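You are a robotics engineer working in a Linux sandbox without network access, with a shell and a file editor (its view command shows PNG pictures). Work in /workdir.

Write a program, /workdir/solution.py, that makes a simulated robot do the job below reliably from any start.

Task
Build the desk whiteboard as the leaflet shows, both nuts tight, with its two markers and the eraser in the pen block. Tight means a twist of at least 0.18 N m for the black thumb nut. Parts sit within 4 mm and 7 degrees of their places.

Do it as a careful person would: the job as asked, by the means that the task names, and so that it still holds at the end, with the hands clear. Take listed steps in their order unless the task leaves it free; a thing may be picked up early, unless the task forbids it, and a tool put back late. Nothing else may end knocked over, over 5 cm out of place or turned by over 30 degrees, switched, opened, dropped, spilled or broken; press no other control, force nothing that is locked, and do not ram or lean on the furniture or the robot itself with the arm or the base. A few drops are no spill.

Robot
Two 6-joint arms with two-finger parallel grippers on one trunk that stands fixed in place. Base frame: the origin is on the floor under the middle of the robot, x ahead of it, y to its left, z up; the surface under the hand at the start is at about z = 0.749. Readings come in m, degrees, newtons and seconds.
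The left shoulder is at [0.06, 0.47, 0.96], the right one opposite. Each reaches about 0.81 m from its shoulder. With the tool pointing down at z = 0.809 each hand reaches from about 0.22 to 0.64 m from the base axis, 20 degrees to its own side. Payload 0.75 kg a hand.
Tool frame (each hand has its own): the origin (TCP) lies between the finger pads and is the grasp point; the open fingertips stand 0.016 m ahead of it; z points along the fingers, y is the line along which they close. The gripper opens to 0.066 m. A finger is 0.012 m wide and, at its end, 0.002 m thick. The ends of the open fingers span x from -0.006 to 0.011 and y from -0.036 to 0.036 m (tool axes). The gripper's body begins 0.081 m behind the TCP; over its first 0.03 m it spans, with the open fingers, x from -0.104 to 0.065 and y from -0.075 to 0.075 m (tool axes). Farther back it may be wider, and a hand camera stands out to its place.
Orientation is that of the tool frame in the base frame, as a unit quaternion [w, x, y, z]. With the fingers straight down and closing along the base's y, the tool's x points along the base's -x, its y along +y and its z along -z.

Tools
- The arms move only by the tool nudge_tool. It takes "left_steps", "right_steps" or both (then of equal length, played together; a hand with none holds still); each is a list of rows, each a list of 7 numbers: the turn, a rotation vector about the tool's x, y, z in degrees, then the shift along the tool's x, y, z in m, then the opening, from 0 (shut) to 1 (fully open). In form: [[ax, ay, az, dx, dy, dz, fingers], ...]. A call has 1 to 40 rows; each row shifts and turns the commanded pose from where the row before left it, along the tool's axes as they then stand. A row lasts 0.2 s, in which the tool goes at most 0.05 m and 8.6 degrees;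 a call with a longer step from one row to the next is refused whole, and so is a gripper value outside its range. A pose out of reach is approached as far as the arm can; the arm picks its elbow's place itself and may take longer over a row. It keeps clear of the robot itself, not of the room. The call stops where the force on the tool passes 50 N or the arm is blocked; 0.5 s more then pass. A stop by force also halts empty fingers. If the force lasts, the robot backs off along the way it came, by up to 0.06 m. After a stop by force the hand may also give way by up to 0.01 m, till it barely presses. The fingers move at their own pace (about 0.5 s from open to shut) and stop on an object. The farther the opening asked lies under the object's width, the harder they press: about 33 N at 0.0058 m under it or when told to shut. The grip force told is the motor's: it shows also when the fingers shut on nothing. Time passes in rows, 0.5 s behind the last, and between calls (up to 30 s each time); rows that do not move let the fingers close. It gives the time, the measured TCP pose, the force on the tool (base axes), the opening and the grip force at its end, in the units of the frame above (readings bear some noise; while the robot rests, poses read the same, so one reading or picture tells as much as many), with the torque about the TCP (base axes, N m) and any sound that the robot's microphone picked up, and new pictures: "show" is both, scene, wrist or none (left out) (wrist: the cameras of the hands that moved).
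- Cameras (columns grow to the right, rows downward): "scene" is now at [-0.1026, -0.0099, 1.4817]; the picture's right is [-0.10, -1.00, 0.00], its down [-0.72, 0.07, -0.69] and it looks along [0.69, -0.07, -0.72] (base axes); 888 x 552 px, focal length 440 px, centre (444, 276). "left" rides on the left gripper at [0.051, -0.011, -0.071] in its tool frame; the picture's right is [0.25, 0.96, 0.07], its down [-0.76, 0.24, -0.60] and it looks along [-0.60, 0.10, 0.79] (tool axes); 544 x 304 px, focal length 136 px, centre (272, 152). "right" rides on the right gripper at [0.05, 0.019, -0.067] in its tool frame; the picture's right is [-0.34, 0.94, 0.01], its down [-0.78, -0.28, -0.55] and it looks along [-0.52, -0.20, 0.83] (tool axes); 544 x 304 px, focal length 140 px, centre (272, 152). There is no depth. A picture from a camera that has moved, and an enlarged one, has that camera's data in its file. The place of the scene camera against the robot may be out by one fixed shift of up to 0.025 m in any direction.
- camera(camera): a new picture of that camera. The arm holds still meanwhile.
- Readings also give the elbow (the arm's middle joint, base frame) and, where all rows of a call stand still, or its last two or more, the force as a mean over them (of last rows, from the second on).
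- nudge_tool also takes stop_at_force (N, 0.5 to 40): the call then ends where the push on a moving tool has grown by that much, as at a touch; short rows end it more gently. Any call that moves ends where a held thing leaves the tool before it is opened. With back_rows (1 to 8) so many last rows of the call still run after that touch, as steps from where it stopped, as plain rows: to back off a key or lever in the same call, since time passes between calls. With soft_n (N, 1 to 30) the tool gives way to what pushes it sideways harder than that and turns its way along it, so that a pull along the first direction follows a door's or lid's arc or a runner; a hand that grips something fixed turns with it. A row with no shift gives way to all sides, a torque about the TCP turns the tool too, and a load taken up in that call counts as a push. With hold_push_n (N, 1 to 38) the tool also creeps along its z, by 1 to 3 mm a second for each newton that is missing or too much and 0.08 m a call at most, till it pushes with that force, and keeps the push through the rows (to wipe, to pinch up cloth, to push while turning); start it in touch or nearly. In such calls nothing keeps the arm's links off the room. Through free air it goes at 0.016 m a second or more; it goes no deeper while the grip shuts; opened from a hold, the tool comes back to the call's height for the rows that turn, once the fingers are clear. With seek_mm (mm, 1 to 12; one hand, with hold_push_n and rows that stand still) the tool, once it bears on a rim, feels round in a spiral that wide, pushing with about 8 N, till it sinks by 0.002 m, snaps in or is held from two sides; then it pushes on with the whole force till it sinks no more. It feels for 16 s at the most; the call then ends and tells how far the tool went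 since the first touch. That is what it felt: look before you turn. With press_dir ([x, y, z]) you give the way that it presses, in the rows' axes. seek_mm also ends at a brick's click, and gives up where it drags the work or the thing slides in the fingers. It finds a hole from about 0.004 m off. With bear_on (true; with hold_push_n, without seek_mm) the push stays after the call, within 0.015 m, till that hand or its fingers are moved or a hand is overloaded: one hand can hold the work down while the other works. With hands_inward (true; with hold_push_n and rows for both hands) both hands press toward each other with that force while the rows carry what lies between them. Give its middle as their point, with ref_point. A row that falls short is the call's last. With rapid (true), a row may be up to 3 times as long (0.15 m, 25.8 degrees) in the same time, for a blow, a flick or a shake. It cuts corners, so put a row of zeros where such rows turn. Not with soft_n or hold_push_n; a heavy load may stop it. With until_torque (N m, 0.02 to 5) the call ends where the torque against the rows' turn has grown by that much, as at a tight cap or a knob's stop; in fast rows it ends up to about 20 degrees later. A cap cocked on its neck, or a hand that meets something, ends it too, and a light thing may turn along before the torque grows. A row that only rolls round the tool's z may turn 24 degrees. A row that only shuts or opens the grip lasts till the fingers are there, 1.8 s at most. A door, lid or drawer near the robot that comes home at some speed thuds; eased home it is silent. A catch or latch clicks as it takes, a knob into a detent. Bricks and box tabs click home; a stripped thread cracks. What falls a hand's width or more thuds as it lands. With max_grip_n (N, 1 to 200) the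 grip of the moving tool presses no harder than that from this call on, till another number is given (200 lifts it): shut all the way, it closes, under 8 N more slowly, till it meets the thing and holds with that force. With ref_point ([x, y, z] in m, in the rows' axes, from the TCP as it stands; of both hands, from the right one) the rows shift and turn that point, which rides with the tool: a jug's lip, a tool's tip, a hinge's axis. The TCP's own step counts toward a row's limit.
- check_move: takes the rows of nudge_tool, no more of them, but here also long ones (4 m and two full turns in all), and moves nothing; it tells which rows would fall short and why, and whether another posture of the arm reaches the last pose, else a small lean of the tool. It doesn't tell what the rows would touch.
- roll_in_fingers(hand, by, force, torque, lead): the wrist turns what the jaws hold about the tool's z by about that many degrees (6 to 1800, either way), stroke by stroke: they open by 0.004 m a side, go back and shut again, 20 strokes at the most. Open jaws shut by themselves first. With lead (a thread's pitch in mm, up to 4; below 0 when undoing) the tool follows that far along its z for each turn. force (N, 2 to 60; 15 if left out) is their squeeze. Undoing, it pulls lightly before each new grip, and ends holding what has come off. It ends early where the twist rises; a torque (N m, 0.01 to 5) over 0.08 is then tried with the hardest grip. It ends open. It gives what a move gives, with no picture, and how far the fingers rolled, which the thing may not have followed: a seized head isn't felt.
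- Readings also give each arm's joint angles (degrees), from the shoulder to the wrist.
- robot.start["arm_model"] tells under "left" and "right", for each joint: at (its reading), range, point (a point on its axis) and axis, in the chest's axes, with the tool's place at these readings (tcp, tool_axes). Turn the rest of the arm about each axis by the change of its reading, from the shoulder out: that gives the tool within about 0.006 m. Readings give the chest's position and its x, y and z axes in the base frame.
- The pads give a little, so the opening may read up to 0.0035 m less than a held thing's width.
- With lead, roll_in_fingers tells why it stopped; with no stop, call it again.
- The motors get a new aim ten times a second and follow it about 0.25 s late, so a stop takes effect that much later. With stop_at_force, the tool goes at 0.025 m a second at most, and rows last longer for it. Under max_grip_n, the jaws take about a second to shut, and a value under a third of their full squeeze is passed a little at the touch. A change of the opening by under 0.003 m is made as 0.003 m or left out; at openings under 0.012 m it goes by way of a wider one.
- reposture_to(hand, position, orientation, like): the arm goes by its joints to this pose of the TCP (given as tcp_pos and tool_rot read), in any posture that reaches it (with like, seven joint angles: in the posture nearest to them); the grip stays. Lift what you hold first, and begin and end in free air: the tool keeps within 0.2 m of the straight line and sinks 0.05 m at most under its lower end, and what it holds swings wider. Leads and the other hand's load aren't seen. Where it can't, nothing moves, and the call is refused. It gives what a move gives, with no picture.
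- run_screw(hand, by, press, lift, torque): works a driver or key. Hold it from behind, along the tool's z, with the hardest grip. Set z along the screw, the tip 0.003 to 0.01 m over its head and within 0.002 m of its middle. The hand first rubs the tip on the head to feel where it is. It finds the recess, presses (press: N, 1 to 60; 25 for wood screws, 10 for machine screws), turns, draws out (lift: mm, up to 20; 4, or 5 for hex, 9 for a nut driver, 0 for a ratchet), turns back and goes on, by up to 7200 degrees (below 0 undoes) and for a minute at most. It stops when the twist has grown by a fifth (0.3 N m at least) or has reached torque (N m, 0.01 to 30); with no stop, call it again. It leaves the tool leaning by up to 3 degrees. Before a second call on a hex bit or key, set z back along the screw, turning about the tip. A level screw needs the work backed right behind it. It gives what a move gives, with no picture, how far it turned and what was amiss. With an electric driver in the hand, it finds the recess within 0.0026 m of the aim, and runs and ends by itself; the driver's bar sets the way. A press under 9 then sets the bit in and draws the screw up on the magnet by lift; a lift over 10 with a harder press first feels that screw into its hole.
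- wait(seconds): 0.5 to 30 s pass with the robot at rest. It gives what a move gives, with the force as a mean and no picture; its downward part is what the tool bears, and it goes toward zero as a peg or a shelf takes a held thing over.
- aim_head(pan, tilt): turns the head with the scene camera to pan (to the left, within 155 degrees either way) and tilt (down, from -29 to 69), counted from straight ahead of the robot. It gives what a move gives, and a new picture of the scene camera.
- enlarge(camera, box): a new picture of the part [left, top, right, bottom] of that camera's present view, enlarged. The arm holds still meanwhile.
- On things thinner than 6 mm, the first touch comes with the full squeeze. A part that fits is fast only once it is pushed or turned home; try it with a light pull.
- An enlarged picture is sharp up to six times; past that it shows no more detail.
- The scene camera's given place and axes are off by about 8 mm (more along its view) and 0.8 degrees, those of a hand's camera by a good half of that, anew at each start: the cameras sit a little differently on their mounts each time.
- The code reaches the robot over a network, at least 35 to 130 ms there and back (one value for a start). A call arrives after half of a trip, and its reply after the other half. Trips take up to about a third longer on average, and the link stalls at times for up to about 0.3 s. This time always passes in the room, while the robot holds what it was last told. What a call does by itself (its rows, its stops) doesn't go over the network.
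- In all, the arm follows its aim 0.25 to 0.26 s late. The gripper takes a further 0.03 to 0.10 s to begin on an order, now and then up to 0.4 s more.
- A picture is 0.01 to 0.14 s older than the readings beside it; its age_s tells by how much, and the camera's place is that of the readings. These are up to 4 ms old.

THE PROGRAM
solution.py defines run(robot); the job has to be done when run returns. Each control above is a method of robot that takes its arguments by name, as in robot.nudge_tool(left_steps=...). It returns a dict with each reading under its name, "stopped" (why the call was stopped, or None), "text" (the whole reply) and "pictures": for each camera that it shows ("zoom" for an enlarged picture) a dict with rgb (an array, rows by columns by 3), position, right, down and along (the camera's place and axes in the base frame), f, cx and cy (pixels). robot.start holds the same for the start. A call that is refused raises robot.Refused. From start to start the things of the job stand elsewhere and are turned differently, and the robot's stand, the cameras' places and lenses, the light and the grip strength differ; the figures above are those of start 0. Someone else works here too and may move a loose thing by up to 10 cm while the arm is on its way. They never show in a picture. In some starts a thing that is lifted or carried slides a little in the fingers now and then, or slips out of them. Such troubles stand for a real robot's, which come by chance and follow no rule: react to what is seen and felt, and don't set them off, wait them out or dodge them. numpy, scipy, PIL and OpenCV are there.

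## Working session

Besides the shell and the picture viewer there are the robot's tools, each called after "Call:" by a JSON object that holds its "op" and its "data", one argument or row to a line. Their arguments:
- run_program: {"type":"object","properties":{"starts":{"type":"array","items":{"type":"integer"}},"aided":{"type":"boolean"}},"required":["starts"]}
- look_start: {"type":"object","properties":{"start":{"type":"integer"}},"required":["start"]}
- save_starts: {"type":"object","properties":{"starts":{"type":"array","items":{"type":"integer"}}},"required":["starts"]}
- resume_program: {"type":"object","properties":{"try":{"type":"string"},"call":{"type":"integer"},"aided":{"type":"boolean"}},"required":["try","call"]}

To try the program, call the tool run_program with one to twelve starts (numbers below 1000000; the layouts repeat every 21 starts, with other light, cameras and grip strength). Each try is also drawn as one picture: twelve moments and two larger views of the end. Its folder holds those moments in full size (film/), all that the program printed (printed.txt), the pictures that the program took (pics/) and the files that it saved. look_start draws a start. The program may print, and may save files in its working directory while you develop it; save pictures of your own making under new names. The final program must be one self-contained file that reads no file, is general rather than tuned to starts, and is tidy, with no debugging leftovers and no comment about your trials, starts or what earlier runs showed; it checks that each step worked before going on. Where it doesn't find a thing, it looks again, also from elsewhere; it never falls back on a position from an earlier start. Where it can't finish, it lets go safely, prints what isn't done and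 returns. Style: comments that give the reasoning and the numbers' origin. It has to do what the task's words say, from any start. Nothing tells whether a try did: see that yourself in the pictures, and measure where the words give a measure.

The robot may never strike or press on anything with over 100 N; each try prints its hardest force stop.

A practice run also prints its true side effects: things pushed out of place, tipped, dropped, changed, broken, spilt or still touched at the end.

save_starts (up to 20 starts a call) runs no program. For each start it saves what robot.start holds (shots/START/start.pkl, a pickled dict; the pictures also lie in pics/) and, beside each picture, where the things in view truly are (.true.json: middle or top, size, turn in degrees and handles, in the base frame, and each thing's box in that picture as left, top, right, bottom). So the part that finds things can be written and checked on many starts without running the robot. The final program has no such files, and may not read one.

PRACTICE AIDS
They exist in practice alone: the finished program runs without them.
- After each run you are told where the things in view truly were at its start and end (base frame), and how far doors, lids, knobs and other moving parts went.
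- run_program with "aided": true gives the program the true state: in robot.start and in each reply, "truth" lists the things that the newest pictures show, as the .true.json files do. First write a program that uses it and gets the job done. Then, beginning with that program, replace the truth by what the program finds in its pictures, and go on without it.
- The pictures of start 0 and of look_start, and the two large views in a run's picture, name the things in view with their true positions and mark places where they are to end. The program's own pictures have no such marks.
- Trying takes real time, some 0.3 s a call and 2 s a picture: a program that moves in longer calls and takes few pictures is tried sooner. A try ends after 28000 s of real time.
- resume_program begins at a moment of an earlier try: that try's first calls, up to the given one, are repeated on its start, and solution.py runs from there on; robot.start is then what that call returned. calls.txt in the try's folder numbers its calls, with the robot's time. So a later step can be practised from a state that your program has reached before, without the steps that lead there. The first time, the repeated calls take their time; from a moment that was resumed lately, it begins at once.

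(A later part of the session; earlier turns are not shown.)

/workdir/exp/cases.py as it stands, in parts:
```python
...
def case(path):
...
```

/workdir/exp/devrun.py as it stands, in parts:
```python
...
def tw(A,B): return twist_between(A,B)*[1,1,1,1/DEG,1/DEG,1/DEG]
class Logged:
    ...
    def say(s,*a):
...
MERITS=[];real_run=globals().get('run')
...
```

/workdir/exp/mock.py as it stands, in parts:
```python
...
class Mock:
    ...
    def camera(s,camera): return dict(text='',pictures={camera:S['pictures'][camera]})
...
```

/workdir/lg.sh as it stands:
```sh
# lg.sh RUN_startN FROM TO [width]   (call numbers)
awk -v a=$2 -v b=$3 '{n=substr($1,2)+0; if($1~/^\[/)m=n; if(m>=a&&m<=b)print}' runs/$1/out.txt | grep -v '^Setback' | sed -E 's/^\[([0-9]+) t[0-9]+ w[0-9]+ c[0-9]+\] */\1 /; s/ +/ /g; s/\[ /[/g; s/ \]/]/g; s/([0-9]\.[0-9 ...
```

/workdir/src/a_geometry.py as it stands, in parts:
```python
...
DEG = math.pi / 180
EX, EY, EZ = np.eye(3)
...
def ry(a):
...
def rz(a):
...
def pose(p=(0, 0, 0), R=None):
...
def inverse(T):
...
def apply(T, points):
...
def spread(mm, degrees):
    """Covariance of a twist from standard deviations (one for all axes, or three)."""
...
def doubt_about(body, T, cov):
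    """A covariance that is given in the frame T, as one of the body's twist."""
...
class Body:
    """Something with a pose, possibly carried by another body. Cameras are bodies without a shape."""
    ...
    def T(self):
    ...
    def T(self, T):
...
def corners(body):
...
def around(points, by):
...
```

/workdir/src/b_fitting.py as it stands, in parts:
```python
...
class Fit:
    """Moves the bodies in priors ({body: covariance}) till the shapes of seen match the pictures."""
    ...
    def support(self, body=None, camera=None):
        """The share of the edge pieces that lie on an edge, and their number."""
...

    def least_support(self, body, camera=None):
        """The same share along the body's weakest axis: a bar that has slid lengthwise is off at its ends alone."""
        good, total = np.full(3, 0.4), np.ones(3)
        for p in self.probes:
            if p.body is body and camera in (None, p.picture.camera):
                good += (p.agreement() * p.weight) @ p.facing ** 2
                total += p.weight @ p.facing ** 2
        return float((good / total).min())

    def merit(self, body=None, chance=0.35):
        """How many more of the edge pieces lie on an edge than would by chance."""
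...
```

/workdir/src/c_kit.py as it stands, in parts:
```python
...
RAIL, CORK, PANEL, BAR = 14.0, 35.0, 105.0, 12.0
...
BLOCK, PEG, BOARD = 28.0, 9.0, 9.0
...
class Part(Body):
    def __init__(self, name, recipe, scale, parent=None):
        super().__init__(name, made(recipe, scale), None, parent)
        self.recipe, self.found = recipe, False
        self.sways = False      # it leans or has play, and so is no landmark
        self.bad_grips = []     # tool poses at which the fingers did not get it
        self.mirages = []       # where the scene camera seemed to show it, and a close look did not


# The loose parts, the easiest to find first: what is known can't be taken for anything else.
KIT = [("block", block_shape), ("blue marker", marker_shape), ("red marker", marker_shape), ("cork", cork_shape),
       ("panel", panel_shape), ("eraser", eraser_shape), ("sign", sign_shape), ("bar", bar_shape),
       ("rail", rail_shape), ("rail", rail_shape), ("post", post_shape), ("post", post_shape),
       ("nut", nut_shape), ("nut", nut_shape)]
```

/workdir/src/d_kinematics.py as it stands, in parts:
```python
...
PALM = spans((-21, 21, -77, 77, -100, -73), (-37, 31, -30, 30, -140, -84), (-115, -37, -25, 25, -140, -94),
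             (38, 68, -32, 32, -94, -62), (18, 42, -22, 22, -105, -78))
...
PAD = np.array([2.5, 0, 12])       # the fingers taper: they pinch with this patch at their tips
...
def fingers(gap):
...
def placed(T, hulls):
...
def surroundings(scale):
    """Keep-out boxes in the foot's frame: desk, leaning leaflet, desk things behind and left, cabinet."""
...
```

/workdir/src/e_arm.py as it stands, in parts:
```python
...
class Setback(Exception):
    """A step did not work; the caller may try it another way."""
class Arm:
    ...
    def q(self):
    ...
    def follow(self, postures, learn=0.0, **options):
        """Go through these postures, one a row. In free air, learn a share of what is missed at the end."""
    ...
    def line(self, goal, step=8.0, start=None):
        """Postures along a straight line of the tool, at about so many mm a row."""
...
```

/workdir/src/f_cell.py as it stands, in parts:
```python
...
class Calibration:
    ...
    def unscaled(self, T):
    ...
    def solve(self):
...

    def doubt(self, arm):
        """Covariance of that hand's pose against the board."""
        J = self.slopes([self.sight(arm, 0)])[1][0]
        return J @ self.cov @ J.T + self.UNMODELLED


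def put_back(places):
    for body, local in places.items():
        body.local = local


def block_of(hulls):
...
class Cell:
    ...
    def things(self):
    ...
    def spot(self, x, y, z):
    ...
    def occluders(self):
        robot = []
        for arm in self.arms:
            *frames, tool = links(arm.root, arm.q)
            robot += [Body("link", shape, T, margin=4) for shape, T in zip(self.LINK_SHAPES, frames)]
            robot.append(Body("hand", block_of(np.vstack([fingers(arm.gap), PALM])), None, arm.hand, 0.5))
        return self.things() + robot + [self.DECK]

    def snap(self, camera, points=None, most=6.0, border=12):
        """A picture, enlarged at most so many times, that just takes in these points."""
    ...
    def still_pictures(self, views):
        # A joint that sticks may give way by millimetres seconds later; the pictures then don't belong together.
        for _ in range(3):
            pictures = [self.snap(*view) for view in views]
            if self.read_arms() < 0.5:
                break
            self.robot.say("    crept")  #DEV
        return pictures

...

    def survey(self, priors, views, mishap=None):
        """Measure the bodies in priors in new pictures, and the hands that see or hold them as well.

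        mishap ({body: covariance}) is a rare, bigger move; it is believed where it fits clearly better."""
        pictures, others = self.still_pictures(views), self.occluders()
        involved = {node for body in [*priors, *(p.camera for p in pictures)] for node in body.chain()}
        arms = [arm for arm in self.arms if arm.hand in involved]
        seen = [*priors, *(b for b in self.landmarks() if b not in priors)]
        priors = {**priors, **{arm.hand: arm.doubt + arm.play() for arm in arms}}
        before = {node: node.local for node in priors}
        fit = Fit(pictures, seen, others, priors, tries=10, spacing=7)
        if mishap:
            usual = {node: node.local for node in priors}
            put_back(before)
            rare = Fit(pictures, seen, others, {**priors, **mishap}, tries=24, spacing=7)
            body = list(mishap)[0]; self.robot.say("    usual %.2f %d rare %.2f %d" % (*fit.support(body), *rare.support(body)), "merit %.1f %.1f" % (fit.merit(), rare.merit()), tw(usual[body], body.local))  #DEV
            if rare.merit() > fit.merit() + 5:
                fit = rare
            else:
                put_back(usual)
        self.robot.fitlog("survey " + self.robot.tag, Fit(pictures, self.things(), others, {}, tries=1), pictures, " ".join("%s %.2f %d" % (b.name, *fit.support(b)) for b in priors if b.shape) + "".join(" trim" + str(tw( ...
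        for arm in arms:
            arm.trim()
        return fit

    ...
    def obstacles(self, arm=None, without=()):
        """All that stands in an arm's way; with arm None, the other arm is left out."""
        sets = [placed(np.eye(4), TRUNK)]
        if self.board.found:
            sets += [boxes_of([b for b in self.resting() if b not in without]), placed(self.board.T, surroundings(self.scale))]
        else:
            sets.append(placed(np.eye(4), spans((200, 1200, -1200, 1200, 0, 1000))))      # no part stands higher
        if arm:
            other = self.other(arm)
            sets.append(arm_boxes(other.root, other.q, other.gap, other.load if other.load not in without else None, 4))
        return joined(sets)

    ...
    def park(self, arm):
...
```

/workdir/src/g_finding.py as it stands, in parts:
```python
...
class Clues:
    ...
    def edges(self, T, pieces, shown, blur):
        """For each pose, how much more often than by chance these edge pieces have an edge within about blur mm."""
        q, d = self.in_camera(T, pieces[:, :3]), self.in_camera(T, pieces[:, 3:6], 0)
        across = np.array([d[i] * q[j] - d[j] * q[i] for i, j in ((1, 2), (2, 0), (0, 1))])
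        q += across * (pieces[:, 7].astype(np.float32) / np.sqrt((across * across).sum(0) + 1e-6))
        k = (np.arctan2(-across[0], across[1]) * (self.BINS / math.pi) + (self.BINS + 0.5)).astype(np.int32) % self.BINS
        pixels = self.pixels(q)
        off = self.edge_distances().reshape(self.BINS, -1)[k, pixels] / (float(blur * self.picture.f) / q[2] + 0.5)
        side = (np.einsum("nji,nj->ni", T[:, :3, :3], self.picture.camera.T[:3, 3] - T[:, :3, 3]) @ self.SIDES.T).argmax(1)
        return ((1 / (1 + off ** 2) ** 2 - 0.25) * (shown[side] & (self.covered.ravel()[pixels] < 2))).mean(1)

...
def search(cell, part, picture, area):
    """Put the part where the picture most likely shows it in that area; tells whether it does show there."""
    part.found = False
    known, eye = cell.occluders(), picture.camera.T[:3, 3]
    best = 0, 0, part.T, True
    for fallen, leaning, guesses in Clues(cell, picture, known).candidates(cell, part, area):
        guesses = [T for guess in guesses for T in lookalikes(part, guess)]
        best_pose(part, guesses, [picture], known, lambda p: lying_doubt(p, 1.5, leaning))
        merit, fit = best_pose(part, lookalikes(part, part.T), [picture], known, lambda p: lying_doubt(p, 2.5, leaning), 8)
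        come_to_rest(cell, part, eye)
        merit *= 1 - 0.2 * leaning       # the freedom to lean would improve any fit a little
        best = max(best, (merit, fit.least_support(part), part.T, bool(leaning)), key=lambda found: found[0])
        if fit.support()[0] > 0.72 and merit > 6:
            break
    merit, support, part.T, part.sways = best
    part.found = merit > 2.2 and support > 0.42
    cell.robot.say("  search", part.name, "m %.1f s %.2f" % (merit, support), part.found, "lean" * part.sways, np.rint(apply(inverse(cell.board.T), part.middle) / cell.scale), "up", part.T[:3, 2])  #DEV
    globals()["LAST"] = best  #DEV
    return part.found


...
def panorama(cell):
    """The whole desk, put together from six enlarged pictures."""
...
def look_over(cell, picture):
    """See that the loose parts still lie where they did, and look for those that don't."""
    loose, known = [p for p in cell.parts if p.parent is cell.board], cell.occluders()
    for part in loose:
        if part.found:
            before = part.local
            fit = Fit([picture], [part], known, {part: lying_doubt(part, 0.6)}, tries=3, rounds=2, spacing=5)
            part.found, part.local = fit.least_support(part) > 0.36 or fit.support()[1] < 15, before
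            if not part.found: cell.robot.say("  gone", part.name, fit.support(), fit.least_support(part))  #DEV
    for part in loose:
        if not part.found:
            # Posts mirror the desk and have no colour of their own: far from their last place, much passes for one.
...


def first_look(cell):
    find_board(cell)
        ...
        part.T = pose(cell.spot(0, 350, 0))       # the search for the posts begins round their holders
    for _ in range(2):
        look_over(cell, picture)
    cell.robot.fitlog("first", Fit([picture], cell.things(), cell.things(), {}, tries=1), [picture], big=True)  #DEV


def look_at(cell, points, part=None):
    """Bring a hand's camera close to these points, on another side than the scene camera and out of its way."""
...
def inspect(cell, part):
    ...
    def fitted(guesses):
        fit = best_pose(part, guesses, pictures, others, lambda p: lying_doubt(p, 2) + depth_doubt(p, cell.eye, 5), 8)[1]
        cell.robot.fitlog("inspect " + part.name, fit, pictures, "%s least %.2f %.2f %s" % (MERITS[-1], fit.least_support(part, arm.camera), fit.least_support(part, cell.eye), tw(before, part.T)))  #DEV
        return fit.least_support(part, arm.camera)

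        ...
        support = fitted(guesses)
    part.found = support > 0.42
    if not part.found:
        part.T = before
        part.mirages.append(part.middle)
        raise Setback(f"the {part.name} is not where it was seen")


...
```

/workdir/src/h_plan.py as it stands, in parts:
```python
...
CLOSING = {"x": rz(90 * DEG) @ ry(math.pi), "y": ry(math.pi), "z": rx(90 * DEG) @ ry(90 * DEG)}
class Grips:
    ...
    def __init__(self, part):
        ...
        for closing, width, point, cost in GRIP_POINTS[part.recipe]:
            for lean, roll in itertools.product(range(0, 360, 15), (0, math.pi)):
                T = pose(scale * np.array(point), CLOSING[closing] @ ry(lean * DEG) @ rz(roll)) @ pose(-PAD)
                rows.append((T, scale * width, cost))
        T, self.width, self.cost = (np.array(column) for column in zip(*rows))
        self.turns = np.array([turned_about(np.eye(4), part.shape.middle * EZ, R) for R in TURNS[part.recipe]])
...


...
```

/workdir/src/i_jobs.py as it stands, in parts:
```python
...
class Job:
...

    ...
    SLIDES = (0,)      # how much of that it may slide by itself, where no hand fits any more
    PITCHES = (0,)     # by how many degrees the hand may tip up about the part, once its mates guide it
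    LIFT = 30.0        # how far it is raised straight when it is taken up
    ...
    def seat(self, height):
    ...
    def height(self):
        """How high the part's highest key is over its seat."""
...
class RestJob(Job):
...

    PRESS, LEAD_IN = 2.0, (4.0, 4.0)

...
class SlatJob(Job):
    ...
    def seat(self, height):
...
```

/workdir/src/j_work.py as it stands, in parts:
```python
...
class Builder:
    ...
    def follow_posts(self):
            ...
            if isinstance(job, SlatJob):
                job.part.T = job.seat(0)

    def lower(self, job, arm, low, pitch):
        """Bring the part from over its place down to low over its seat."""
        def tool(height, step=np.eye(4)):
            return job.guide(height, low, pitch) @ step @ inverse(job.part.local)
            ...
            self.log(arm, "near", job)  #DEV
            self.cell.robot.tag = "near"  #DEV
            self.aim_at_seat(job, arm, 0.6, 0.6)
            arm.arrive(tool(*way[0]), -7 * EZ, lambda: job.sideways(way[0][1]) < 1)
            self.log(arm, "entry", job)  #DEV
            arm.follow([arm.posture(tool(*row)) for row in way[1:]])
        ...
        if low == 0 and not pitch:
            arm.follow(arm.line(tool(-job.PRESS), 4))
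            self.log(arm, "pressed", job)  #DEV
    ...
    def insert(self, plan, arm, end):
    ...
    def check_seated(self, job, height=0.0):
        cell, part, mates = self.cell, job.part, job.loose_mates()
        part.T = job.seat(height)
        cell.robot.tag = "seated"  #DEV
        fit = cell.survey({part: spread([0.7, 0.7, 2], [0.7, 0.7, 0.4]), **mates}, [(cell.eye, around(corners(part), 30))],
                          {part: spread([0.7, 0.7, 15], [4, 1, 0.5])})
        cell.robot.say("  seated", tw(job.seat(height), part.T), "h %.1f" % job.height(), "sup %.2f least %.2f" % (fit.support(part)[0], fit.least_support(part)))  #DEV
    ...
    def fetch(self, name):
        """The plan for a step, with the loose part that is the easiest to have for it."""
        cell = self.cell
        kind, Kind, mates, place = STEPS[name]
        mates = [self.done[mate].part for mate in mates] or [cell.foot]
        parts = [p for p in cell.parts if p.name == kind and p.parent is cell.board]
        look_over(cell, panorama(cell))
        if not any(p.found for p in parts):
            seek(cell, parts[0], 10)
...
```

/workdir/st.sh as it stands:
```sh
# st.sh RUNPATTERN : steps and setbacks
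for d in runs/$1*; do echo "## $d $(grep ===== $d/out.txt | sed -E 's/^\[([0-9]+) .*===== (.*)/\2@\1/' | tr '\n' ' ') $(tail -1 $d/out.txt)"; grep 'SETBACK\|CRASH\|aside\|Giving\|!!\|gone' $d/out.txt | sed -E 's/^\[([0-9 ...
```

```bash
cd /workdir && sh lg.sh 025_start73 120 304 170 | grep  "entry\|to [0-9]\|wiggle\|pressed\|open\|seated\|=====\|inside?\|build" | cut -c1-150
```

```text
122 entry err [0.4 0.1 0.4 -0.0 -0.1 -0.0] F [1. -1. 4.] gap 16.2 h 28.1 keys [0.7 0.0 0.]
123 to 15 err [-0.1 0.4 -0.9 -0.1 -0.1 0.1] F [1. -2. 4.] gap 16.2 h 13.7 keys [0.0 0.2 0.]
127 inside? err [-0.0 0.3 -0.9 -0.1 -0.1 0.1] F [2. -2. 5.] gap 16.2 h 13.7 keys [-0.1 0.2 0.]
128 to 0 err [0.1 0.2 0.5 -0.1 -0.0 0.0] F [1. -2. 5.] gap 16.2 h 0.5 keys [0.1 0.0 0.]
129 pressed err [1.5 -1. 8.2 -0.2 -0.7 -0.4] F [-0. -1. 13.] gap 16.2 h 0.3 keys [3.1 -1.1 0.]
131 open err [1.2 0.3 0.8 -0.1 -0.2 -0.0] F [1. -1. -6.] gap 24.8
135 fit survey seated sup 0.7 699 post 0.8 185
135 seated [0.0 -0.9 0.3 0.0 0.1 -0.0] h 0.4 sup 0.8 least 0.75
135 ===== right post
150 plan post direct [inf inf] take 0.9 build [inf 0.8] best 8.5 left [-0.6 0. 144.7] z [0.2 0. -0.9] y [0. 1. 0.]
166 build left inf end [0. 0.] [0. 0. 0. 0. 0. 0.]
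183 open err [1.6 -0.6 -0.8 0.1 0.1 -0.0] F [-7. 6. -1.] gap 31.3
188 build right 0.9 end [0. 0.] [56. 37. 94. -97. 59. 130.]
199 entry err [0.2 -0.2 1.2 0.3 -0.0 0.] F [-4. -7. 4.] gap 16.2 h 28.8 keys [0.3 0.1 0.]
200 to 15 err [-0.1 -0.2 0.7 -0.1 0.0 -0.2] F [-6. -11. 5.] gap 16.2 h 15.3 keys [-0.1 -0.5 0.]
204 inside? err [-0.1 -0.2 0.6 -0.1 0.0 -0.1] F [-6. -9. 5.] gap 16.2 h 15.4 keys [-1.4 0.1 0.]
205 to 0 err [-1.0 -0.2 0.7 0.1 -0.2 -0.2] F [-4. -7. 5.] gap 16.2 h 0.8 keys [-0.6 -0.1 0.]
206 pressed err [-0.3 1.2 6.9 -0.2 -0.8 -0.1] F [-9. -10. 9.] gap 16.2 h -0.9 keys [0.8 0.9 0.]
208 open err [-0.4 1.0 2.4 -0.3 -0.3 0.1] F [2. 2. -8.] gap 25.2
214 fit survey seated sup 0.7 532 post 0.8 185
214 seated [-0.0 0.0 0.3 0.0 -0.0 0.1] h 0.3 sup 0.8 least 0.79
214 ===== lower rail
227 plan rail direct [inf inf] take 0.8 build [2.9 3.2] best 11.4 left [0. -24.4 17.5] z [-0. 0.2 -0.9] y [1. 0. 0.]
239 build left inf end [0. 0.] [0. 0. 0. 0. 0. 0.]
253 open err [0.3 2.5 -0.6 0.5 -0.3 -0.0] F [-2. 3. -1.] gap 27.0
261 build right 3.0 end [8. 0.6] [57. 36. 89. -118. 57. -136.]
278 entry err [0.1 0.0 0.0 0.0 -0.1 -0.0] F [2. 3. 3.] gap 12.2 h 172.9 keys [0.2 -1.6 -8.9 0.0 -1.4 0.]
279 to 150 err [-0.9 1.7 0.0 -0.2 -0.0 0.3] F [1. 3. 4.] gap 12.2 h 150.6 keys [-2.0 1.6 -0.7 -0.6 1.6 0.]
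284 inside? err [-1. 1.7 -0.3 -0.2 -0.0 0.3] F [0. 2. 4.] gap 12.2 h 149.4 keys [2.3 1.6 -0.6 0.0 1.6 0.0]
285 to 130 err [-0.6 3.9 13.8 -1.3 -1.9 0.2] F [-6. -8. 11.] gap 12.2 h 145.9 keys [-1.2 3.7 -4.5 -0.6 3.8 0.0]
287 wiggle err [-0.1 -0.7 -1.4 -0.2 0.3 -0.0] F [-5. -10. 5.] gap 12.2 h 129.1 keys [0.0 -0.8 -1.1 -0.1 -0.8 0.0]
288 to 110 err [-0.2 -0.4 -1.4 -0.2 0.2 0.1] F [-6. -11. 7.] gap 12.2 h 109.1 keys [-0.7 -0.4 -1. 0.0 -0.4 0.0]
289 to 90 err [0.3 -0.7 -0.9 -0.1 0.0 0.0] F [-6. -9. 6.] gap 12.2 h 89.4 keys [0.2 -0.7 -0.4 0.5 -0.7 0.0]
290 to 70 err [-0.1 -1.6 -0.3 -0.0 0.0 0.2] F [-6. -9. 6.] gap 12.2 h 70.0 keys [-0.4 -1.6 -0.1 0.3 -1.6 0.0]
291 to 50 err [0.6 -1.0 0.2 -0.2 -0.4 0.1] F [8. 10. -11.] gap 13.0 h 50.8 keys [0.4 -1. -0.6 0.9 -0.9 0.0]
292 to 30 err [0.0 -0.1 5.2 -0.0 -0.6 0.1] F [-3. -4. -4.] gap 14.0 h 35.7 keys [-0.1 -0.1 0. 0.3 -0.1 -0.0]
294 wiggle err [-0.0 -1.0 1.0 -0.0 -0.2 0.2] F [-6. -9. 5.] gap 14.0 h 31.3 keys [-0.5 -1.0 -0.0 0.3 -1. 0.]
295 to 10 err [-0.1 3.3 7.5 0.5 -0.7 0.2] F [-6. -4. -2.] gap 15.8 h 19.5 keys [-0.7 3.4 0. -0.1 3.4 -2.1]
297 wiggle err [-1.4 1. 1.7 -0.2 -0.0 0.4] F [-7. -9. 2.] gap 15.8 h 12.3 keys [-2.5 0.8 -0.8 -1.0 0.8 0.]
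298 to 8 err [-1.3 1.5 2.3 0.0 -0.3 0.5] F [-1. 1. -4.] gap 15.8 h 10.8 keys [-2.7 1.4 0. -0.7 1.4 -0.4]
300 open err [-1.3 -0.4 -0.2 -0.1 0.1 0.4] F [9. 13. -10.] gap 24.8
304 fit survey seated sup 0.5 696 rail 0.7 165 post 0.7 115 post 0.7 143
304 seated [0.8 0.2 3.0 -0.1 0.2 0.0] h 3.4 sup 0.7 least 0.67
304 ===== cork
```

```bash
cd /workdir && export OMP_NUM_THREADS=1; cat > /tmp/a.py <<'E'
exec(open('/workdir/exp/cases.py').read())
for f in sorted(glob.glob('/workdir/runs/025_start73/case/*'))[:36]:
    cell,a,pics=case(f)
    if not a: continue
    pri,mis=a;T0=cell.foot.T
    fit=cell.survey(pri,None,None);s0=fit.merit()
    fit=cell.survey({**pri,cell.foot:spread([2,2,.02],[.01,.01,1])},None,None)
    if fit.support(cell.foot)[1]>25: print(f[-16:],'%.1f %.1f'%(s0,fit.merit()),'%.2f %d'%fit.support(cell.foot),'%.2f %d'%fit.support(cell.board),tw(T0,cell.foot.T)[[0,1,5]],[p.T[:2,2]*200 for p in cell.parts if p.parent is cell.foot])
E
python3 /tmp/a.py
```

```text
se/0103_take.pkl 264.4 270.5 0.70 43 0.71 254 [ 0.89 -0.11  0.01] []
e/0115_hover.pkl 176.2 275.4 0.84 442 0.69 116 [ 0.02 -0.06  0.02] []
se/0120_near.pkl 159.0 251.3 0.78 458 0.68 114 [ 0.02 -0.04 -0.  ] []
/0127_inside.pkl 140.7 240.0 0.81 484 0.67 120 [-0.01 -0.05 -0.02] []
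/0135_seated.pkl 56.0 125.4 0.83 195 0.00 0 [ 0.95 -0.33 -0.31] [array([-0.13, -0.08])]
se/0146_look.pkl 91.9 95.2 0.78 29 0.67 153 [ 0.17 -1.22 -0.61] [array([ 0.37, -0.25])]
se/0178_over.pkl 164.0 205.8 0.76 176 0.87 37 [ 0.73 -0.29 -0.35] [array([ 0.37, -0.25])]
se/0188_held.pkl 117.1 119.9 0.86 36 0.79 26 [ 0.98  0.1  -0.13] [array([ 0.38, -0.24])]
e/0192_hover.pkl 17.7 34.8 0.99 54 0.72 1 [ 0.89 -0.1  -0.39] [array([ 0.37, -0.25])]
se/0196_near.pkl 19.7 36.5 0.97 56 0.90 4 [ 0.9  -0.1  -0.38] [array([ 0.37, -0.25])]
/0204_inside.pkl 50.2 65.4 0.87 83 0.99 17 [ 0.89  0.03 -0.39] [array([ 0.37, -0.25])]
/0214_seated.pkl 52.2 134.0 0.84 227 0.00 0 [ 1.36  0.01 -0.07] [array([ 0.37, -0.24]), array([-0.55, -0.09])]
se/0223_look.pkl 91.3 93.1 0.83 32 0.79 120 [ 0.73 -0.84 -0.35] [array([ 0.37, -0.25]), array([-0.06, -0.13])]
se/0232_take.pkl 174.6 249.8 0.82 239 0.79 284 [ 1.37 -0.07 -0.12] [array([ 0.37, -0.25]), array([-0.06, -0.13])]
se/0239_held.pkl 99.1 174.2 0.82 230 0.75 145 [ 1.34 -0.07 -0.14] [array([ 0.38, -0.25]), array([-0.06, -0.13])]
se/0243_held.pkl 51.6 64.0 0.69 65 0.77 68 [ 1.43 -0.29  0.03] [array([ 0.38, -0.24]), array([-0.06, -0.13])]
se/0248_over.pkl 95.1 109.4 0.65 89 0.73 165 [ 1.31 -0.23 -0.06] [array([ 0.38, -0.24]), array([-0.06, -0.13])]
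se/0261_held.pkl 76.9 89.3 0.72 53 0.72 74 [ 1.61 -0.35  0.1 ] [array([ 0.38, -0.24]), array([-0.06, -0.13])]
/0304_seated.pkl 74.2 216.5 0.83 357 0.00 0 [3.54 0.45 0.34] [array([-1.92, -0.26]), array([-2.89, -0.26]), array([-0.06, -0.3 ])]
se/0324_take.pkl 121.2 181.6 0.80 183 0.76 166 [3.44 0.48 0.45] [array([0.71, 0.53]), array([-3.29,  0.52]), array([0.74, 1.15])]
se/0331_held.pkl 52.7 111.5 0.84 160 0.82 45 [3.55 0.42 0.41] [array([0.71, 0.53]), array([-3.29,  0.52]), array([0.74, 1.15])]
se/0349_over.pkl 94.4 116.6 0.63 99 0.72 113 [3.4  0.48 0.31] [array([0.71, 0.53]), array([-3.29,  0.53]), array([0.74, 1.15])]
```

```bash
cd /workdir
for i in 6 34 18; do grep "plan sign" /tmp/mock$i/out.txt | head -1| cut -c1-200; done; for i in 11 14 17 18 19; do echo $i; grep "plan nut\|SETB\|aside\|swing\|END" /tmp/mock$i/out.txt | cut -c1-150 | head -7; done; cat exp/mock.py | head -50
```

```text
[239 t482 w18 c18]   plan sign direct [inf inf] take inf build [1.23  inf] best inf left [ 0.    2.5  36.67] z [ 0.  0. -1.] y [-1.  0.  0.]
[286 t588 w18 c17]   plan sign direct [inf inf] take inf build [5.27  inf] best inf left [ 0.    2.5  36.74] z [ 0.  0. -1.] y [-1.  0.  0.]
[274 t547 w22 c21]   plan sign direct [inf inf] take inf build [1.74 1.79] best inf left [ 0.    2.5  36.28] z [ 0.  0. -1.] y [-1.  0.  0.]
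11
[295 t619 w21 c21]   aside nut [6.52] [-170.87   49.      0.  ]
[295 t619 w21 c21]   plan nut direct [ inf 3.06] take 1.4 build [1.5  1.67] best 3.1 right [ 0.65  2.41 22.38] z [-0. -0. -1.] y [-0.97  0.26  0.  ]
[315 t658 w22 c21]   plan nut direct [3.46  inf] take 1.5 build [0.94 2.16] best 3.5 left [ 0.99 -3.7  22.02] z [-0.13  0.48 -0.87] y [-0.97 -0.26 -0.
[334 t687 w22 c22]   swing left 96 lean 30 [-48.  41.  39.  26.  85. -59.]
[348 t720 w23 c23]   aside nut [inf inf inf inf inf inf] [-169.78   51.72    0.  ]
[348 t720 w23 c23]   plan nut direct [inf inf] take inf build [ inf 0.98] best inf left [ 2.5   0.   22.38] z [ 0.  0. -1.] y [0. 1. 0.]
[348 t720 w23 c23] SETBACK no grip on the nut leads to its place first_grip:1967 < take:2165 < bring:2376 < step:2460 < <lambda>:2550 < persist:2513
14
[9 t17 w1 c1]   aside nut [inf inf inf inf inf inf] [-118.85   99.33    0.  ]
[303 t576 w31 c31]   aside nut [9.73] [-123.84   92.67    0.  ]
[303 t576 w31 c31]   plan nut direct [ inf 4.12] take 1.4 build [2.05 2.2 ] best 4.1 right [ 0.18 -0.67 22.25] z [-0.07  0.25 -0.97] y [-0.97 -0.26  0
[324 t621 w31 c32]   plan nut direct [5.61  inf] take 2.0 build [1.18 1.79] best 5.6 left [-6.49  1.74 20.27] z [ 0.68 -0.18 -0.71] y [ 0.26  0.97 -0.
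[345 t656 w32 c32]   swing left 80 lean 45 [-52.  44.  40.  38.  71. -61.]
[357 t683 w32 c32] SETBACK no hand's camera gets near enough look_at:1696 < inspect:10 < fetch:2446 < step:2455 < <lambda>:2550 < persist:2513
[360 t686 w32 c32] SETBACK no hand's camera gets near enough look_at:1696 < inspect:10 < fetch:2446 < step:2455 < <lambda>:2550 < persist:2513
17
[9 t16 w1 c1]   aside nut [inf inf inf inf inf inf] [-98.51  84.16   0.  ]
[275 t576 w24 c23]   aside nut [inf inf inf inf inf inf] [-188.74  202.38    0.  ]
[275 t576 w24 c23]   plan nut direct [inf inf] take inf build [1.23 1.7 ] best inf left [ 2.5   0.   21.91] z [ 0.  0. -1.] y [0. 1. 0.]
[275 t576 w24 c23] SETBACK no grip on the nut leads to its place first_grip:1967 < take:2165 < bring:2376 < step:2460 < <lambda>:2550 < persist:2513
[281 t586 w24 c24]   aside nut [inf inf inf inf inf inf] [-197.31  194.42    0.  ]
[281 t586 w24 c24]   plan nut direct [inf inf] take inf build [1.23 1.7 ] best inf left [ 2.5   0.   21.91] z [ 0.  0. -1.] y [0. 1. 0.]
[281 t586 w24 c24] SETBACK no grip on the nut leads to its place first_grip:1967 < take:2165 < bring:2376 < step:2460 < <lambda>:2550 < persist:2513
18
[9 t18 w0 c1]   aside nut [7.34] [-121.25 -107.84    0.  ]
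[9 t18 w0 c1]   plan nut direct [ inf 7.34] take 5.5 build [3.77 1.31] best 7.3 right [-1.43  5.33 21.14] z [ 0.07 -0.25 -0.97] y [-0.97 -0.26  0.  ]
[274 t547 w22 c21] SETBACK no grip on the sign leads to its place first_grip:1967 < take:2165 < bring:2376 < step:2460 < <lambda>:2550 < persist:2513
[280 t559 w22 c22] SETBACK no grip on the sign leads to its place first_grip:1967 < take:2165 < bring:2376 < step:2460 < <lambda>:2550 < persist:2513
[285 t569 w23 c22] SETBACK no grip on the sign leads to its place first_grip:1967 < take:2165 < bring:2376 < step:2460 < <lambda>:2550 < persist:2513
[290 t580 w23 c22] SETBACK no grip on the sign leads to its place first_grip:1967 < take:2165 < bring:2376 < step:2460 < <lambda>:2550 < persist:2513
[296 t593 w23 c22] SETBACK no grip on the sign leads to its place first_grip:1967 < take:2165 < bring:2376 < step:2460 < <lambda>:2550 < persist:2513
19
[291 t567 w21 c21]   aside nut [inf inf inf inf inf inf] [-197.98  160.92    0.  ]
[291 t567 w21 c21]   plan nut direct [inf inf] take 1.2 build [1.48 1.63] best inf left [ 2.5   0.   22.29] z [ 0.  0. -1.] y [0. 1. 0.]
[291 t567 w21 c21] SETBACK no grip on the nut leads to its place first_grip:1967 < take:2165 < bring:2376 < step:2460 < <lambda>:2550 < persist:2513
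[297 t576 w22 c22]   aside nut [inf inf inf inf inf inf] [-198.48  167.      0.  ]
[297 t576 w22 c22]   plan nut direct [inf inf] take 1.2 build [1.48 1.63] best inf left [ 2.5   0.   22.29] z [ 0.  0. -1.] y [0. 1. 0.]
[297 t576 w22 c22] SETBACK no grip on the nut leads to its place first_grip:1967 < take:2165 < bring:2376 < step:2460 < <lambda>:2550 < persist:2513
[302 t585 w24 c24]   aside nut [inf inf inf inf inf inf] [-192.69  175.47    0.  ]
# kinematic stand-in: python3 exp/mock.py START  (runs solution.py with blind fits)
import sys,os,pickle,glob
n=int(sys.argv[1]);os.makedirs('/tmp/mock%d'%n,exist_ok=True);os.chdir('/tmp/mock%d'%n)
exec(compile(open('/workdir/solution.py').read(),'/workdir/solution.py','exec'))
MOCK=True
S=pickle.load(open('/workdir/shots/%d/start.pkl'%n,'rb'))
s0,L0=pickle.load(open(glob.glob('/workdir/runs/00[89]_start%d'%n)[0]+'/log.pkl','rb'));TR=[]
for r in [s0]+[l['r'] for l in L0]:
    for t in r.get('truth',[]):
        if 'size' in t and not any(t['name']==u['name'] and t['centre']==u['centre'] for u in TR): TR.append(t)
S['truth']=TR
class Mock:
    class Refused(Exception): pass
    def __init__(s):
        s.start=S;s.A={k:Arm(s,k) for k in ('left','right')};s.q={k:a.aim for k,a in s.A.items()};s.g={k:.066 for k in s.A};s.t=0;s.r=dict(s.q)
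    def rep(s,**k):
        r=dict(stopped=None,text='',t=s.t,truth=TR,pictures={});r.update(k)
        for h,a in s.A.items():
            T=forward(a.nominal,s.r[h]);x,y,z,w=Rotation.from_matrix(T[:3,:3]).as_quat()
            r.update({h+'_tcp_pos':T[:3,3]/1e3,h+'_tool_rot':[w,x,y,z],h+'_joint angles':a.to_readings(s.r[h]),h+'_finger_gap':s.g[h],h+'_ft_force':[0,0,0],h+'_ft_torque':[0,0,0]})
        return r
    def to(s,h,q): s.q[h]=q;g=burden(q);m=q+SAG*g;B=STICK+RUB*abs(g);s.r[h]=np.clip(s.r[h],m-B,m+B)
    def nudge_tool(s,**k):
        for h,a in s.A.items():
            for r in k.get(h+'_steps',[]):
                assert norm(r[:3])<8.6 and norm(r[3:6])<.05 and 0<=r[6]<=1,r
                s.to(h,backward(a.nominal,forward(a.nominal,s.q[h])@pose(np.array(r[3:6])*1e3,rotation(np.array(r[:3])*DEG)),np.sign(s.q[h][4])));s.t+=.2
                s.g[h]=max(r[6]*.066,WIDTH.get(h,0)/1e3)
        s.t+=.6;return s.rep()
    def reposture_to(s,hand,position,orientation,like): s.to(hand,s.A[hand].from_readings(like));s.t+=1.5;return s.rep()
    def aim_head(s,**k): return s.rep(pictures=S['pictures'])
    def wait(s,seconds): s.t+=seconds;return s.rep()
    def camera(s,camera): return dict(text='',pictures={camera:S['pictures'][camera]})
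    def enlarge(s,camera,box):
        p=dict(S['pictures'][camera]);z=p['rgb'].shape[1]/(box[2]-box[0]);p.update(f=p['f']*z,cx=(p['cx']-box[0])*z,cy=(p['cy']-box[1])*z);return dict(text='',pictures={'zoom':p})
WIDTH={}
def _search(self,reach): self.offsets=np.zeros((len(self.uv),5));self.trust=np.full((len(self.uv),5),.75)
Probes.search=_search
Logged.fitlog=lambda s,tag,fit,pics,text='':s.say('  fit',tag,fit and fit.support(),text)
Logged.checkpoint=lambda *a:None
if os.path.exists('/workdir/exp/mockx.py'): exec(open('/workdir/exp/mockx.py').read())
run(Mock())
```

```bash
cd /workdir && cat exp/col.py det.sh; ls exp; sed -n 1,40p exp/det.py
```

```text
exec(open('/workdir/exp/dev.py').read())
class Fake:
    def say(s,*a): print(*a)
    def fitlog(s,*a,**k): pass
    tag=''
def cell_of(n):
    d='/workdir/data/col/%d'%n;s,L=load(d);R=Fake();R.start=s
    class U(pickle.Unpickler):
        def persistent_load(_,k): return R if k=='robot' else globals()[k]
    c=U(open(glob.glob(d+'/state_cal*')[0],'rb')).load();c.rescale(c.scale)
    return c,s,L
def tagged(L,tag): return [pdata(l) for l in L if l['tag']==tag and l['pics']]
def mosaic_of(L,down=2):
    P=tagged(L,'mosaic');rgb=np.hstack([np.vstack([p['rgb'] for p in P[3*i:3*i+3]]) for i in range(4)])
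    d=dict(P[0]);d['rgb']=cv2.resize(rgb,None,fx=1/down,fy=1/down,interpolation=cv2.INTER_AREA)
    for k in('f','cx','cy'): d[k]/=down
    return d
export OMP_NUM_THREADS=1; (python3 exp/det1.py $(seq 42 51) > /tmp/a.txt 2>&1 & python3 exp/det1.py $(seq 52 61) > /tmp/b.txt 2>&1; wait); cat /tmp/a.txt /tmp/b.txt
an.py
base.py
cal.pkl
cal1.py
cal2.py
cal3.py
cal4.py
cal5.py
cal6.py
cases.py
col.py
det1.py
det2.py
det3.py
dev.py
devrun.py
dim.json
e1.py
e10.py
e11.py
e12.py
e13.py
e2.py
e3.py
e4.py
e5.py
e6.py
e7.py
e8.py
e9.py
fitdim.py
full.py
hand.py
hook.py
ideal.py
kitp.py
lag.py
lag2.py
lag3.py
lag4.py
lag5.py
mock.py
mockx.py
opt1.py
opt2.py
p1.py
playback.py
sub.py
tq.pysed: can't read exp/det.py: No such file or directory
```

```bash
cd /workdir && cat exp/det1.py
```

```text
exec(open('/workdir/exp/col.py').read())
def compare(c,TR,part):
    F=true_pose([t for t in TR if 'foot' in t['name']][0]);name=part.name
    T=[t for t in TR if KIND.get(t['name'])==name.split()[-1] and (' ' not in name or name in t['name'])]
    m=apply(inverse(c.board.T),part.middle)
    d,t=min([(norm(apply(inverse(F),np.array(t['centre'])*1e3)-m),k) for k,t in enumerate(T)]+[(999,-1)])
    A=inverse(c.board.T)@part.T;tilt=math.acos(min(1,A[2,2]))/DEG
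    dy=(heading(A)-heading(inverse(F)@true_pose(T[t])))/DEG if T else 0;per=360 if name in('post','block') else 1 if name[-3:] in('nut','ker') else 180;dy=(dy+per/2)%per-per/2
    return d,tilt,T[t]['tilt'] if T else 0,dy
for n in map(int,sys.argv[1:]):
    c,s,L=cell_of(n);TR=truth(s,L);E0=c.eye.local;c.parts=[];d=pdata([l for l in L if l['name']=='aim_head'][0]);sc=c.scale;c.rescale(.97);c.eye.T=camera_pose(d);S=[]
    c.robot.say=lambda *a:S.append(a[2]) if 'search' in a[0] else None
    M=mosaic_of(L);g=Picture(tagged(L,'tiles')[0],c.eye).grain;M['rgb']=np.clip(cv2.GaussianBlur(M['rgb'].astype('f4'),(0,0),.5)+RANDOM.normal(size=M['rgb'].shape)*g*.85,0,255)
    c.snap=lambda cam:Picture(d,cam);panorama=lambda c:Picture(M,c.eye);t0=time.time();first_look(c);c.rescale(sc);out=[]
    for part,txt in zip(c.parts,S):
        dd,tilt,tt,dy=compare(c,TR,part)
        if dd>5 or abs(tilt-tt)>5 or abs(dy)>5 and tt<20 or not part.found: out.append('%s%s d%.0f tilt%.0f/%d yaw%.0f %s'%('NO '*(not part.found),part.name,dd,tilt,tt,dy,txt))
    c.robot.say=lambda *a:out.append(str(a)) if 'gone' in a[0] else None;t1=time.time();look_over(c,panorama(c))
    print(n,'%.0f+%.0fs'%(t1-t0,time.time()-t1),'g%.1f/%.1f'%(g,panorama(c).grain),tw(E0,c.eye.local)[:3].round(1),' | '.join(out),flush=True)
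```

```bash
cd /workdir && python3 - <<'E'
import sys;sys.path.insert(0,'exp');from sub import *
b='src/b_fitting.py';c='src/c_kit.py';f='src/f_cell.py';g='src/g_finding.py';h='src/h_plan.py';i='src/i_jobs.py';j='src/j_work.py'
sub(b,"good, total = np.full(3, 0.4), np.ones(3)","good, total = np.full(3, 0.8), np.full(3, 1.6)      # an axis that hardly shows counts as a half")
sub(c,"""        self.mirages = []       # where the scene camera seemed to show it, and a close look did not
""","""        self.mirages = []       # where the scene camera seemed to show it, and a close look did not
        self.haunts = []        # where it was lost from sight: the arms keep clear till it is surely elsewhere

    def lose(self):
        self.found = False
        self.haunts.append(self.T)
""")
sub(f,"""    def doubt(self, arm):
        \"\"\"Covariance of that hand's""","""    def carry(self, shift):
        \"\"\"The board has been pushed: against it, all that the cameras saw before has moved by this.\"\"\"
        change = self.unscaled(shift @ self.cell.board.T)
        self.sights = [(arm, q, change @ T, weight) for arm, q, T, weight in self.sights]
        self.solve()

    def doubt(self, arm):
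        \"\"\"Covariance of that hand's""")
sub(f,"""            robot.append(Body("hand", block_of(np.vstack([fingers(arm.gap), PALM])), None, arm.hand, 0.5))""",
"""            camera = np.r_[apply(arm.camera.local, -14 * EZ), 12, 12, 12]
            robot.append(Body("hand", block_of(np.vstack([fingers(arm.gap), PALM[:3], camera])), None, arm.hand, 0.5))""")
sub(f,"""    def survey(self, priors, views, mishap=None):""","""    def follow_foot(self, picture=None):
        \"\"\"The foot only lies on the board, and a few newtons slide it.\"\"\"
        picture = picture or self.snap(self.eye, around(corners(self.foot), 10))
        before = self.foot.T  #DEV
        fit = Fit([picture], [self.foot], self.occluders(), {self.foot: sliding(3, 1.2)}, spacing=6)
        self.robot.say("    foot", tw(before, self.foot.T)[[0, 1, 5]], tw(self.board.T, self.foot.T)[[0, 1, 5]], "%.2f %d" % fit.support())  #DEV

    def follow_board(self, picture):
        \"\"\"The board is heavier, but loose as well. The scene camera stays put, so it tells of a shift.\"\"\"
        before, others = self.eye.T, self.occluders()
        still = Fit([picture], [self.board], others, {}, tries=1, spacing=6)
        moved = Fit([picture], [self.board], others, {self.eye: doubt_about(self.eye, self.board.T, sliding(8, 1.5))}, spacing=6)
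        if moved.support()[0] > still.support()[0] + 0.06:
            self.robot.say("  BOARD MOVED", tw(self.eye.T @ inverse(before) @ self.board.T, self.board.T), still.support(), moved.support())  #DEV
            self.calibration.carry(self.eye.T @ inverse(before))
        else:
            self.eye.T = before

    def survey(self, priors, views, mishap=None):""")
sub(f,"""def put_back(places):""","""def sliding(mm, degrees):
    return spread([mm, mm, 0.02], [0.01, 0.01, degrees])


def put_back(places):""")
sub(f,"""placed(self.board.T, surroundings(self.scale))]
        else:""","""placed(self.board.T, surroundings(self.scale))]
            sets += [placed(T, part.shape.hulls) for part in self.parts if part not in without for T in part.haunts]
        else:""")
sub(g,"""            part.found, part.local = fit.least_support(part) > 0.36 or fit.support()[1] < 15, before
            if not part.found: cell.robot.say("  gone", part.name, fit.support(), fit.least_support(part))  #DEV
""","""            part.local = before
            if fit.least_support(part) < 0.36 and fit.support()[1] > 15:
                part.lose()
                cell.robot.say("  gone", part.name, "%.2f %d" % fit.support(), "%.2f" % fit.least_support(part))  #DEV
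""")
sub(g,"""def first_look(cell):""","""def look_again(cell):
    picture = panorama(cell)
    cell.follow_board(picture)
    cell.follow_foot(picture)
    look_over(cell, picture)


def first_look(cell):""")
sub(g,"""    for _ in range(2):
        look_over(cell, picture)
""","""    for _ in range(2):
        look_over(cell, picture)
    for part in cell.parts:
        if part.recipe is post_shape and not part.found:
            part.haunts = [pose(cell.spot(x, 350, 0)) for x in (40, -40)]
""")
sub(g,"part.found = merit > 2.2 and support > 0.42","part.found = merit > (8 if part.recipe is post_shape else 2.2) and support > 0.42")
sub(g,"float(blur * self.picture.f) / q[2] + 0.5","float(blur * self.picture.f) / np.maximum(q[2], 1) + 0.5")
sub(g,""""%s least %.2f %.2f %s" % (MERITS[-1], fit.least_support(part, arm.camera), fit.least_support(part, cell.eye), tw(before, part.T)))  #DEV
        return fit.least_support(part, arm.camera)""",""""%s least %.3f hand %.3f %s" % ([int(m[0]) for m in MERITS[-1]], fit.least_support(part), fit.support(part, arm.camera)[0], tw(before, part.T)))  #DEV
        return min(fit.least_support(part), fit.support(part, arm.camera)[0])""")
sub(g,"""    part.found = support > 0.42
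    if not part.found:
        part.T = before
        part.mirages.append(part.middle)
        raise Setback(f"the {part.name} is not where it was seen")
""","""    if support < 0.44:
        part.T = before
        part.mirages.append(part.middle)
        part.lose()
        raise Setback(f"the {part.name} is not where it was seen")
    part.found, part.haunts = True, []
""")
sub(b,"def least_support(self, body, camera=None):","def least_support(self, body):")
sub(b,"if p.body is body and camera in (None, p.picture.camera):","if p.body is body:")
sub(j,"        look_over(cell, panorama(cell))\n        if not any","        if not any")
sub(j,"""        cell = self.cell
        if self.job is None or""","""        cell = self.cell
        for arm in cell.arms:
            cell.park(arm)
        look_again(cell)
        if self.job is None or""")
sub(j,"""        part.T = job.seat(height)
        cell.robot.tag = "seated\"""","""        cell.follow_foot()
        part.T = job.seat(height)
        cell.robot.tag = "seated\"""")
sub(j,"""        for _ in range(3):
            over = tool(""","""        for again in range(3):
            over = tool(""")
sub(j,"""            self.cell.robot.tag = "near"  #DEV
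""","""            self.cell.robot.tag = "near"  #DEV
            if again:
                self.cell.follow_foot()
""")
sub(j,"""            arm.follow(arm.line(tool(-job.PRESS), 4))""","""            # Pressing from a leaning hand also pushes the foot along, so it is done only as far as needed.
            arm.follow(arm.line(tool(-2.5), 4))
            if job.height() > 1.3:
                arm.follow(arm.line(tool(-job.PRESS), 4))""")
sub(i,"    PRESS, LEAD_IN = 2.0, (4.0, 4.0)","    PRESS, LEAD_IN, SLIDES = 2.5, (4.0, 4.0), (0, 4, 8)")
E
grep -n "def endings" -A3 src/i_jobs.py; grep -n "def spread\|def doubt_about\|def around\|def corners\|def back\b\|def back(\|def up(" -A6 src/a_geometry.py | head -60
```

```text
24:    def endings(self):
25-        return [(low, pitch * DEG, (low / 20) ** 2 + pitch / 25) for low in self.SLIDES for pitch in self.PITCHES]
26-
27-    def guide(self, height, low, pitch):
80:def back(T, by=42.0):
81-    """A tool pose drawn back along the fingers; after 42 mm their tips clear any of the parts."""
82-    return shifted(T, -by * T[..., :3, 2])
83-
84-
85:def up(T, by):
86-    return shifted(T, by * EZ)
87-
88-
89-def twisted(T, twist):
90-    return pose(T[:3, 3] + twist[:3], rotation(twist[3:]) @ T[:3, :3])
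91-
--
106:def spread(mm, degrees):
107-    """Covariance of a twist from standard deviations (one for all axes, or three)."""
108-    return np.diag(np.r_[np.ones(3) * mm, np.ones(3) * degrees * DEG] ** 2 + 1e-12)
109-
110-
111:def doubt_about(body, T, cov):
112-    """A covariance that is given in the frame T, as one of the body's twist."""
113-    R = T[:3, :3]
114-    A = np.block([[R, np.cross(R.T, body.T[:3, 3] - T[:3, 3]).T], [0 * R, R]])
115-    return A @ cov @ A.T
116-
117-
--
249:def corners(body):
250-    return apply(body.T, body.shape.corners)
251-
252-
253:def around(points, by):
254-    return np.vstack([np.reshape(points, (-1, 3)) + by * side * axis for axis in np.eye(3) for side in SIDES])
```

```bash
cd /workdir && python3 - <<'E'
import sys;sys.path.insert(0,'exp');from sub import *
b='src/b_fitting.py';c='src/c_kit.py';f='src/f_cell.py';g='src/g_finding.py';h='src/h_plan.py';i='src/i_jobs.py';j='src/j_work.py'
sub(i,"(low / 20) ** 2 + pitch / 25)","(low / self.GENTLE) ** 2 + pitch / 25)")
sub(i,"    PITCHES = (0,)     #","    GENTLE = 20.0      # a slide that is this long costs 1 in the choice of the grip\n    PITCHES = (0,)     #")
sub(i,"    PRESS, LEAD_IN, SLIDES = 2.5, (4.0, 4.0), (0, 4, 8)","    PRESS, LEAD_IN, SLIDES, GENTLE = 2.5, (4.0, 4.0), (0, 4, 8), 2.5")
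sub(j,"""                job.part.T = job.seat(0)

    def lower""","""                job.part.T = job.seat(0)
            elif isinstance(job, PostJob):
                job.part.T = pose(job.seat(0)[:3, 3], job.part.T[:3, :3])

    def lower""")
sub(j,"""        fit = cell.survey({part: spread([0.7, 0.7, 2], [0.7, 0.7, 0.4]), **mates}, [(cell.eye, around(corners(part), 30))],
""","""        views = [(cell.eye, around(corners(part), 30))] + [(cell.eye, corners(mate)) for mate in mates]
        fit = cell.survey({part: spread([0.7, 0.7, 2], [0.7, 0.7, 0.4]), **mates}, views,
""")
sub(h,"""            for lean, roll in itertools.product(range(0, 360, 15), (0, math.pi)):
                T = pose(scale * np.array(point), CLOSING[closing] @ ry(lean * DEG) @ rz(roll)) @ pose(-PAD)
                rows.append((T, scale * width, cost))
""","""            # The cork's thin edges are taken deep, or a small slide would lose them. A shallow grip is for flat things.
            depths = ((4 * (width == CORK), 0), (-3, 3))
            for lean, roll, (depth, dislike) in itertools.product(range(0, 360, 15), (0, math.pi), depths):
                T = pose(scale * np.array(point), CLOSING[closing] @ ry(lean * DEG) @ rz(roll)) @ pose(depth * EZ - PAD)
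                rows.append((T, scale * width, cost + dislike))
""")
sub('exp/det1.py',"    c.robot.say=lambda *a:out.append(str(a))","    pickle.dump([(p.name,p.local,p.found,p.sways) for p in c.parts],open('/workdir/data/scene%d.pkl'%(n%21),'wb'))\n    c.robot.say=lambda *a:out.append(str(a))")
E
sh det.sh | cut -c1-220
```

```text
42 11+1s g2.5/2.8 [ 0.2  2.2 -0.3] NO nut d544 tilt0/0 yaw-0 m 1.8 s 0.50
43 14+0s g3.4/3.6 [-0.4 -1.4 -0.8] rail d4 tilt6/0 yaw0 m 16.8 s 0.53 | rail d4 tilt7/0 yaw-0 m 12.1 s 0.51
44 9+0s g3.6/3.9 [2.5 4.3 1.1] sign d8 tilt12/23 yaw-2 m 13.3 s 0.67
45 9+0s g2.2/2.6 [ 0.8 -1.2  0.2] 
46 11+0s g2.6/2.9 [1.1 2.1 0.7] rail d3 tilt8/0 yaw-1 m 18.5 s 0.58
47 8+0s g1.6/2.0 [0.3 3.  0.8] 
48 9+0s g1.9/2.3 [-0.4 -0.7 -0.6] 
49 12+0s g1.8/2.2 [-0.3 -4.6 -0.1] post d27 tilt7/0 yaw91 m 14.6 s 0.51
50 11+0s g2.2/2.6 [0.5 0.5 0.2] 
51 12+0s g2.6/2.9 [ 0.  -2.7  0.4] NO sign d707 tilt0/0 yaw76 m 0.0 s 0.00 | post d4 tilt2/0 yaw6 m 15.5 s 0.63
52 9+0s g2.3/2.6 [1.1 4.7 1.5] 
53 12+0s g2.6/2.9 [1.  6.7 0.3] nut d10 tilt19/17 yaw-0 m 5.7 s 0.65
54 10+0s g1.9/2.3 [-1.2  1.3 -0.9] rail d0 tilt90/0 yaw1 m 21.0 s 0.64
55 11+1s g1.8/2.2 [-1.4 -4.  -0.9] post d3 tilt0/0 yaw90 m 28.3 s 0.59 | NO nut d520 tilt0/0 yaw0 m 0.3 s 0.46
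56 10+0s g1.9/2.3 [-0.5 -2.4  0.1] nut d9 tilt15/16 yaw-0 m 4.0 s 0.67
57 11+0s g2.3/2.7 [-2.9 -1.8 -2.7] rail d4 tilt6/0 yaw0 m 20.5 s 0.56
58 11+1s g1.8/2.2 [1.5 1.9 1.1] NO nut d688 tilt0/0 yaw-0 m 2.0 s 0.50
59 11+0s g3.1/3.5 [ 0.5 -0.9  0.3] sign d6 tilt12/0 yaw-0 m 9.5 s 0.63 | post d9 tilt6/0 yaw-2 m 28.3 s 0.59 | nut d71 tilt0/0 yaw0 m 0.6 s 0.50
60 13+1s g2.4/2.7 [2.  2.1 1.2] sign d10 tilt27/90 yaw2 m 17.9 s 0.73 | post d2 tilt0/0 yaw-174 m 15.7 s 0.45 | nut d13 tilt0/0 yaw0 m 6.1 s 0.69 | NO nut d508 tilt0/0 yaw0 m 0.7 s 0.48
61 10+0s g1.8/2.2 [ 0.7 -3.9 -0.1] nut d10 tilt17/17 yaw-0 m 4.9 s 0.70
```

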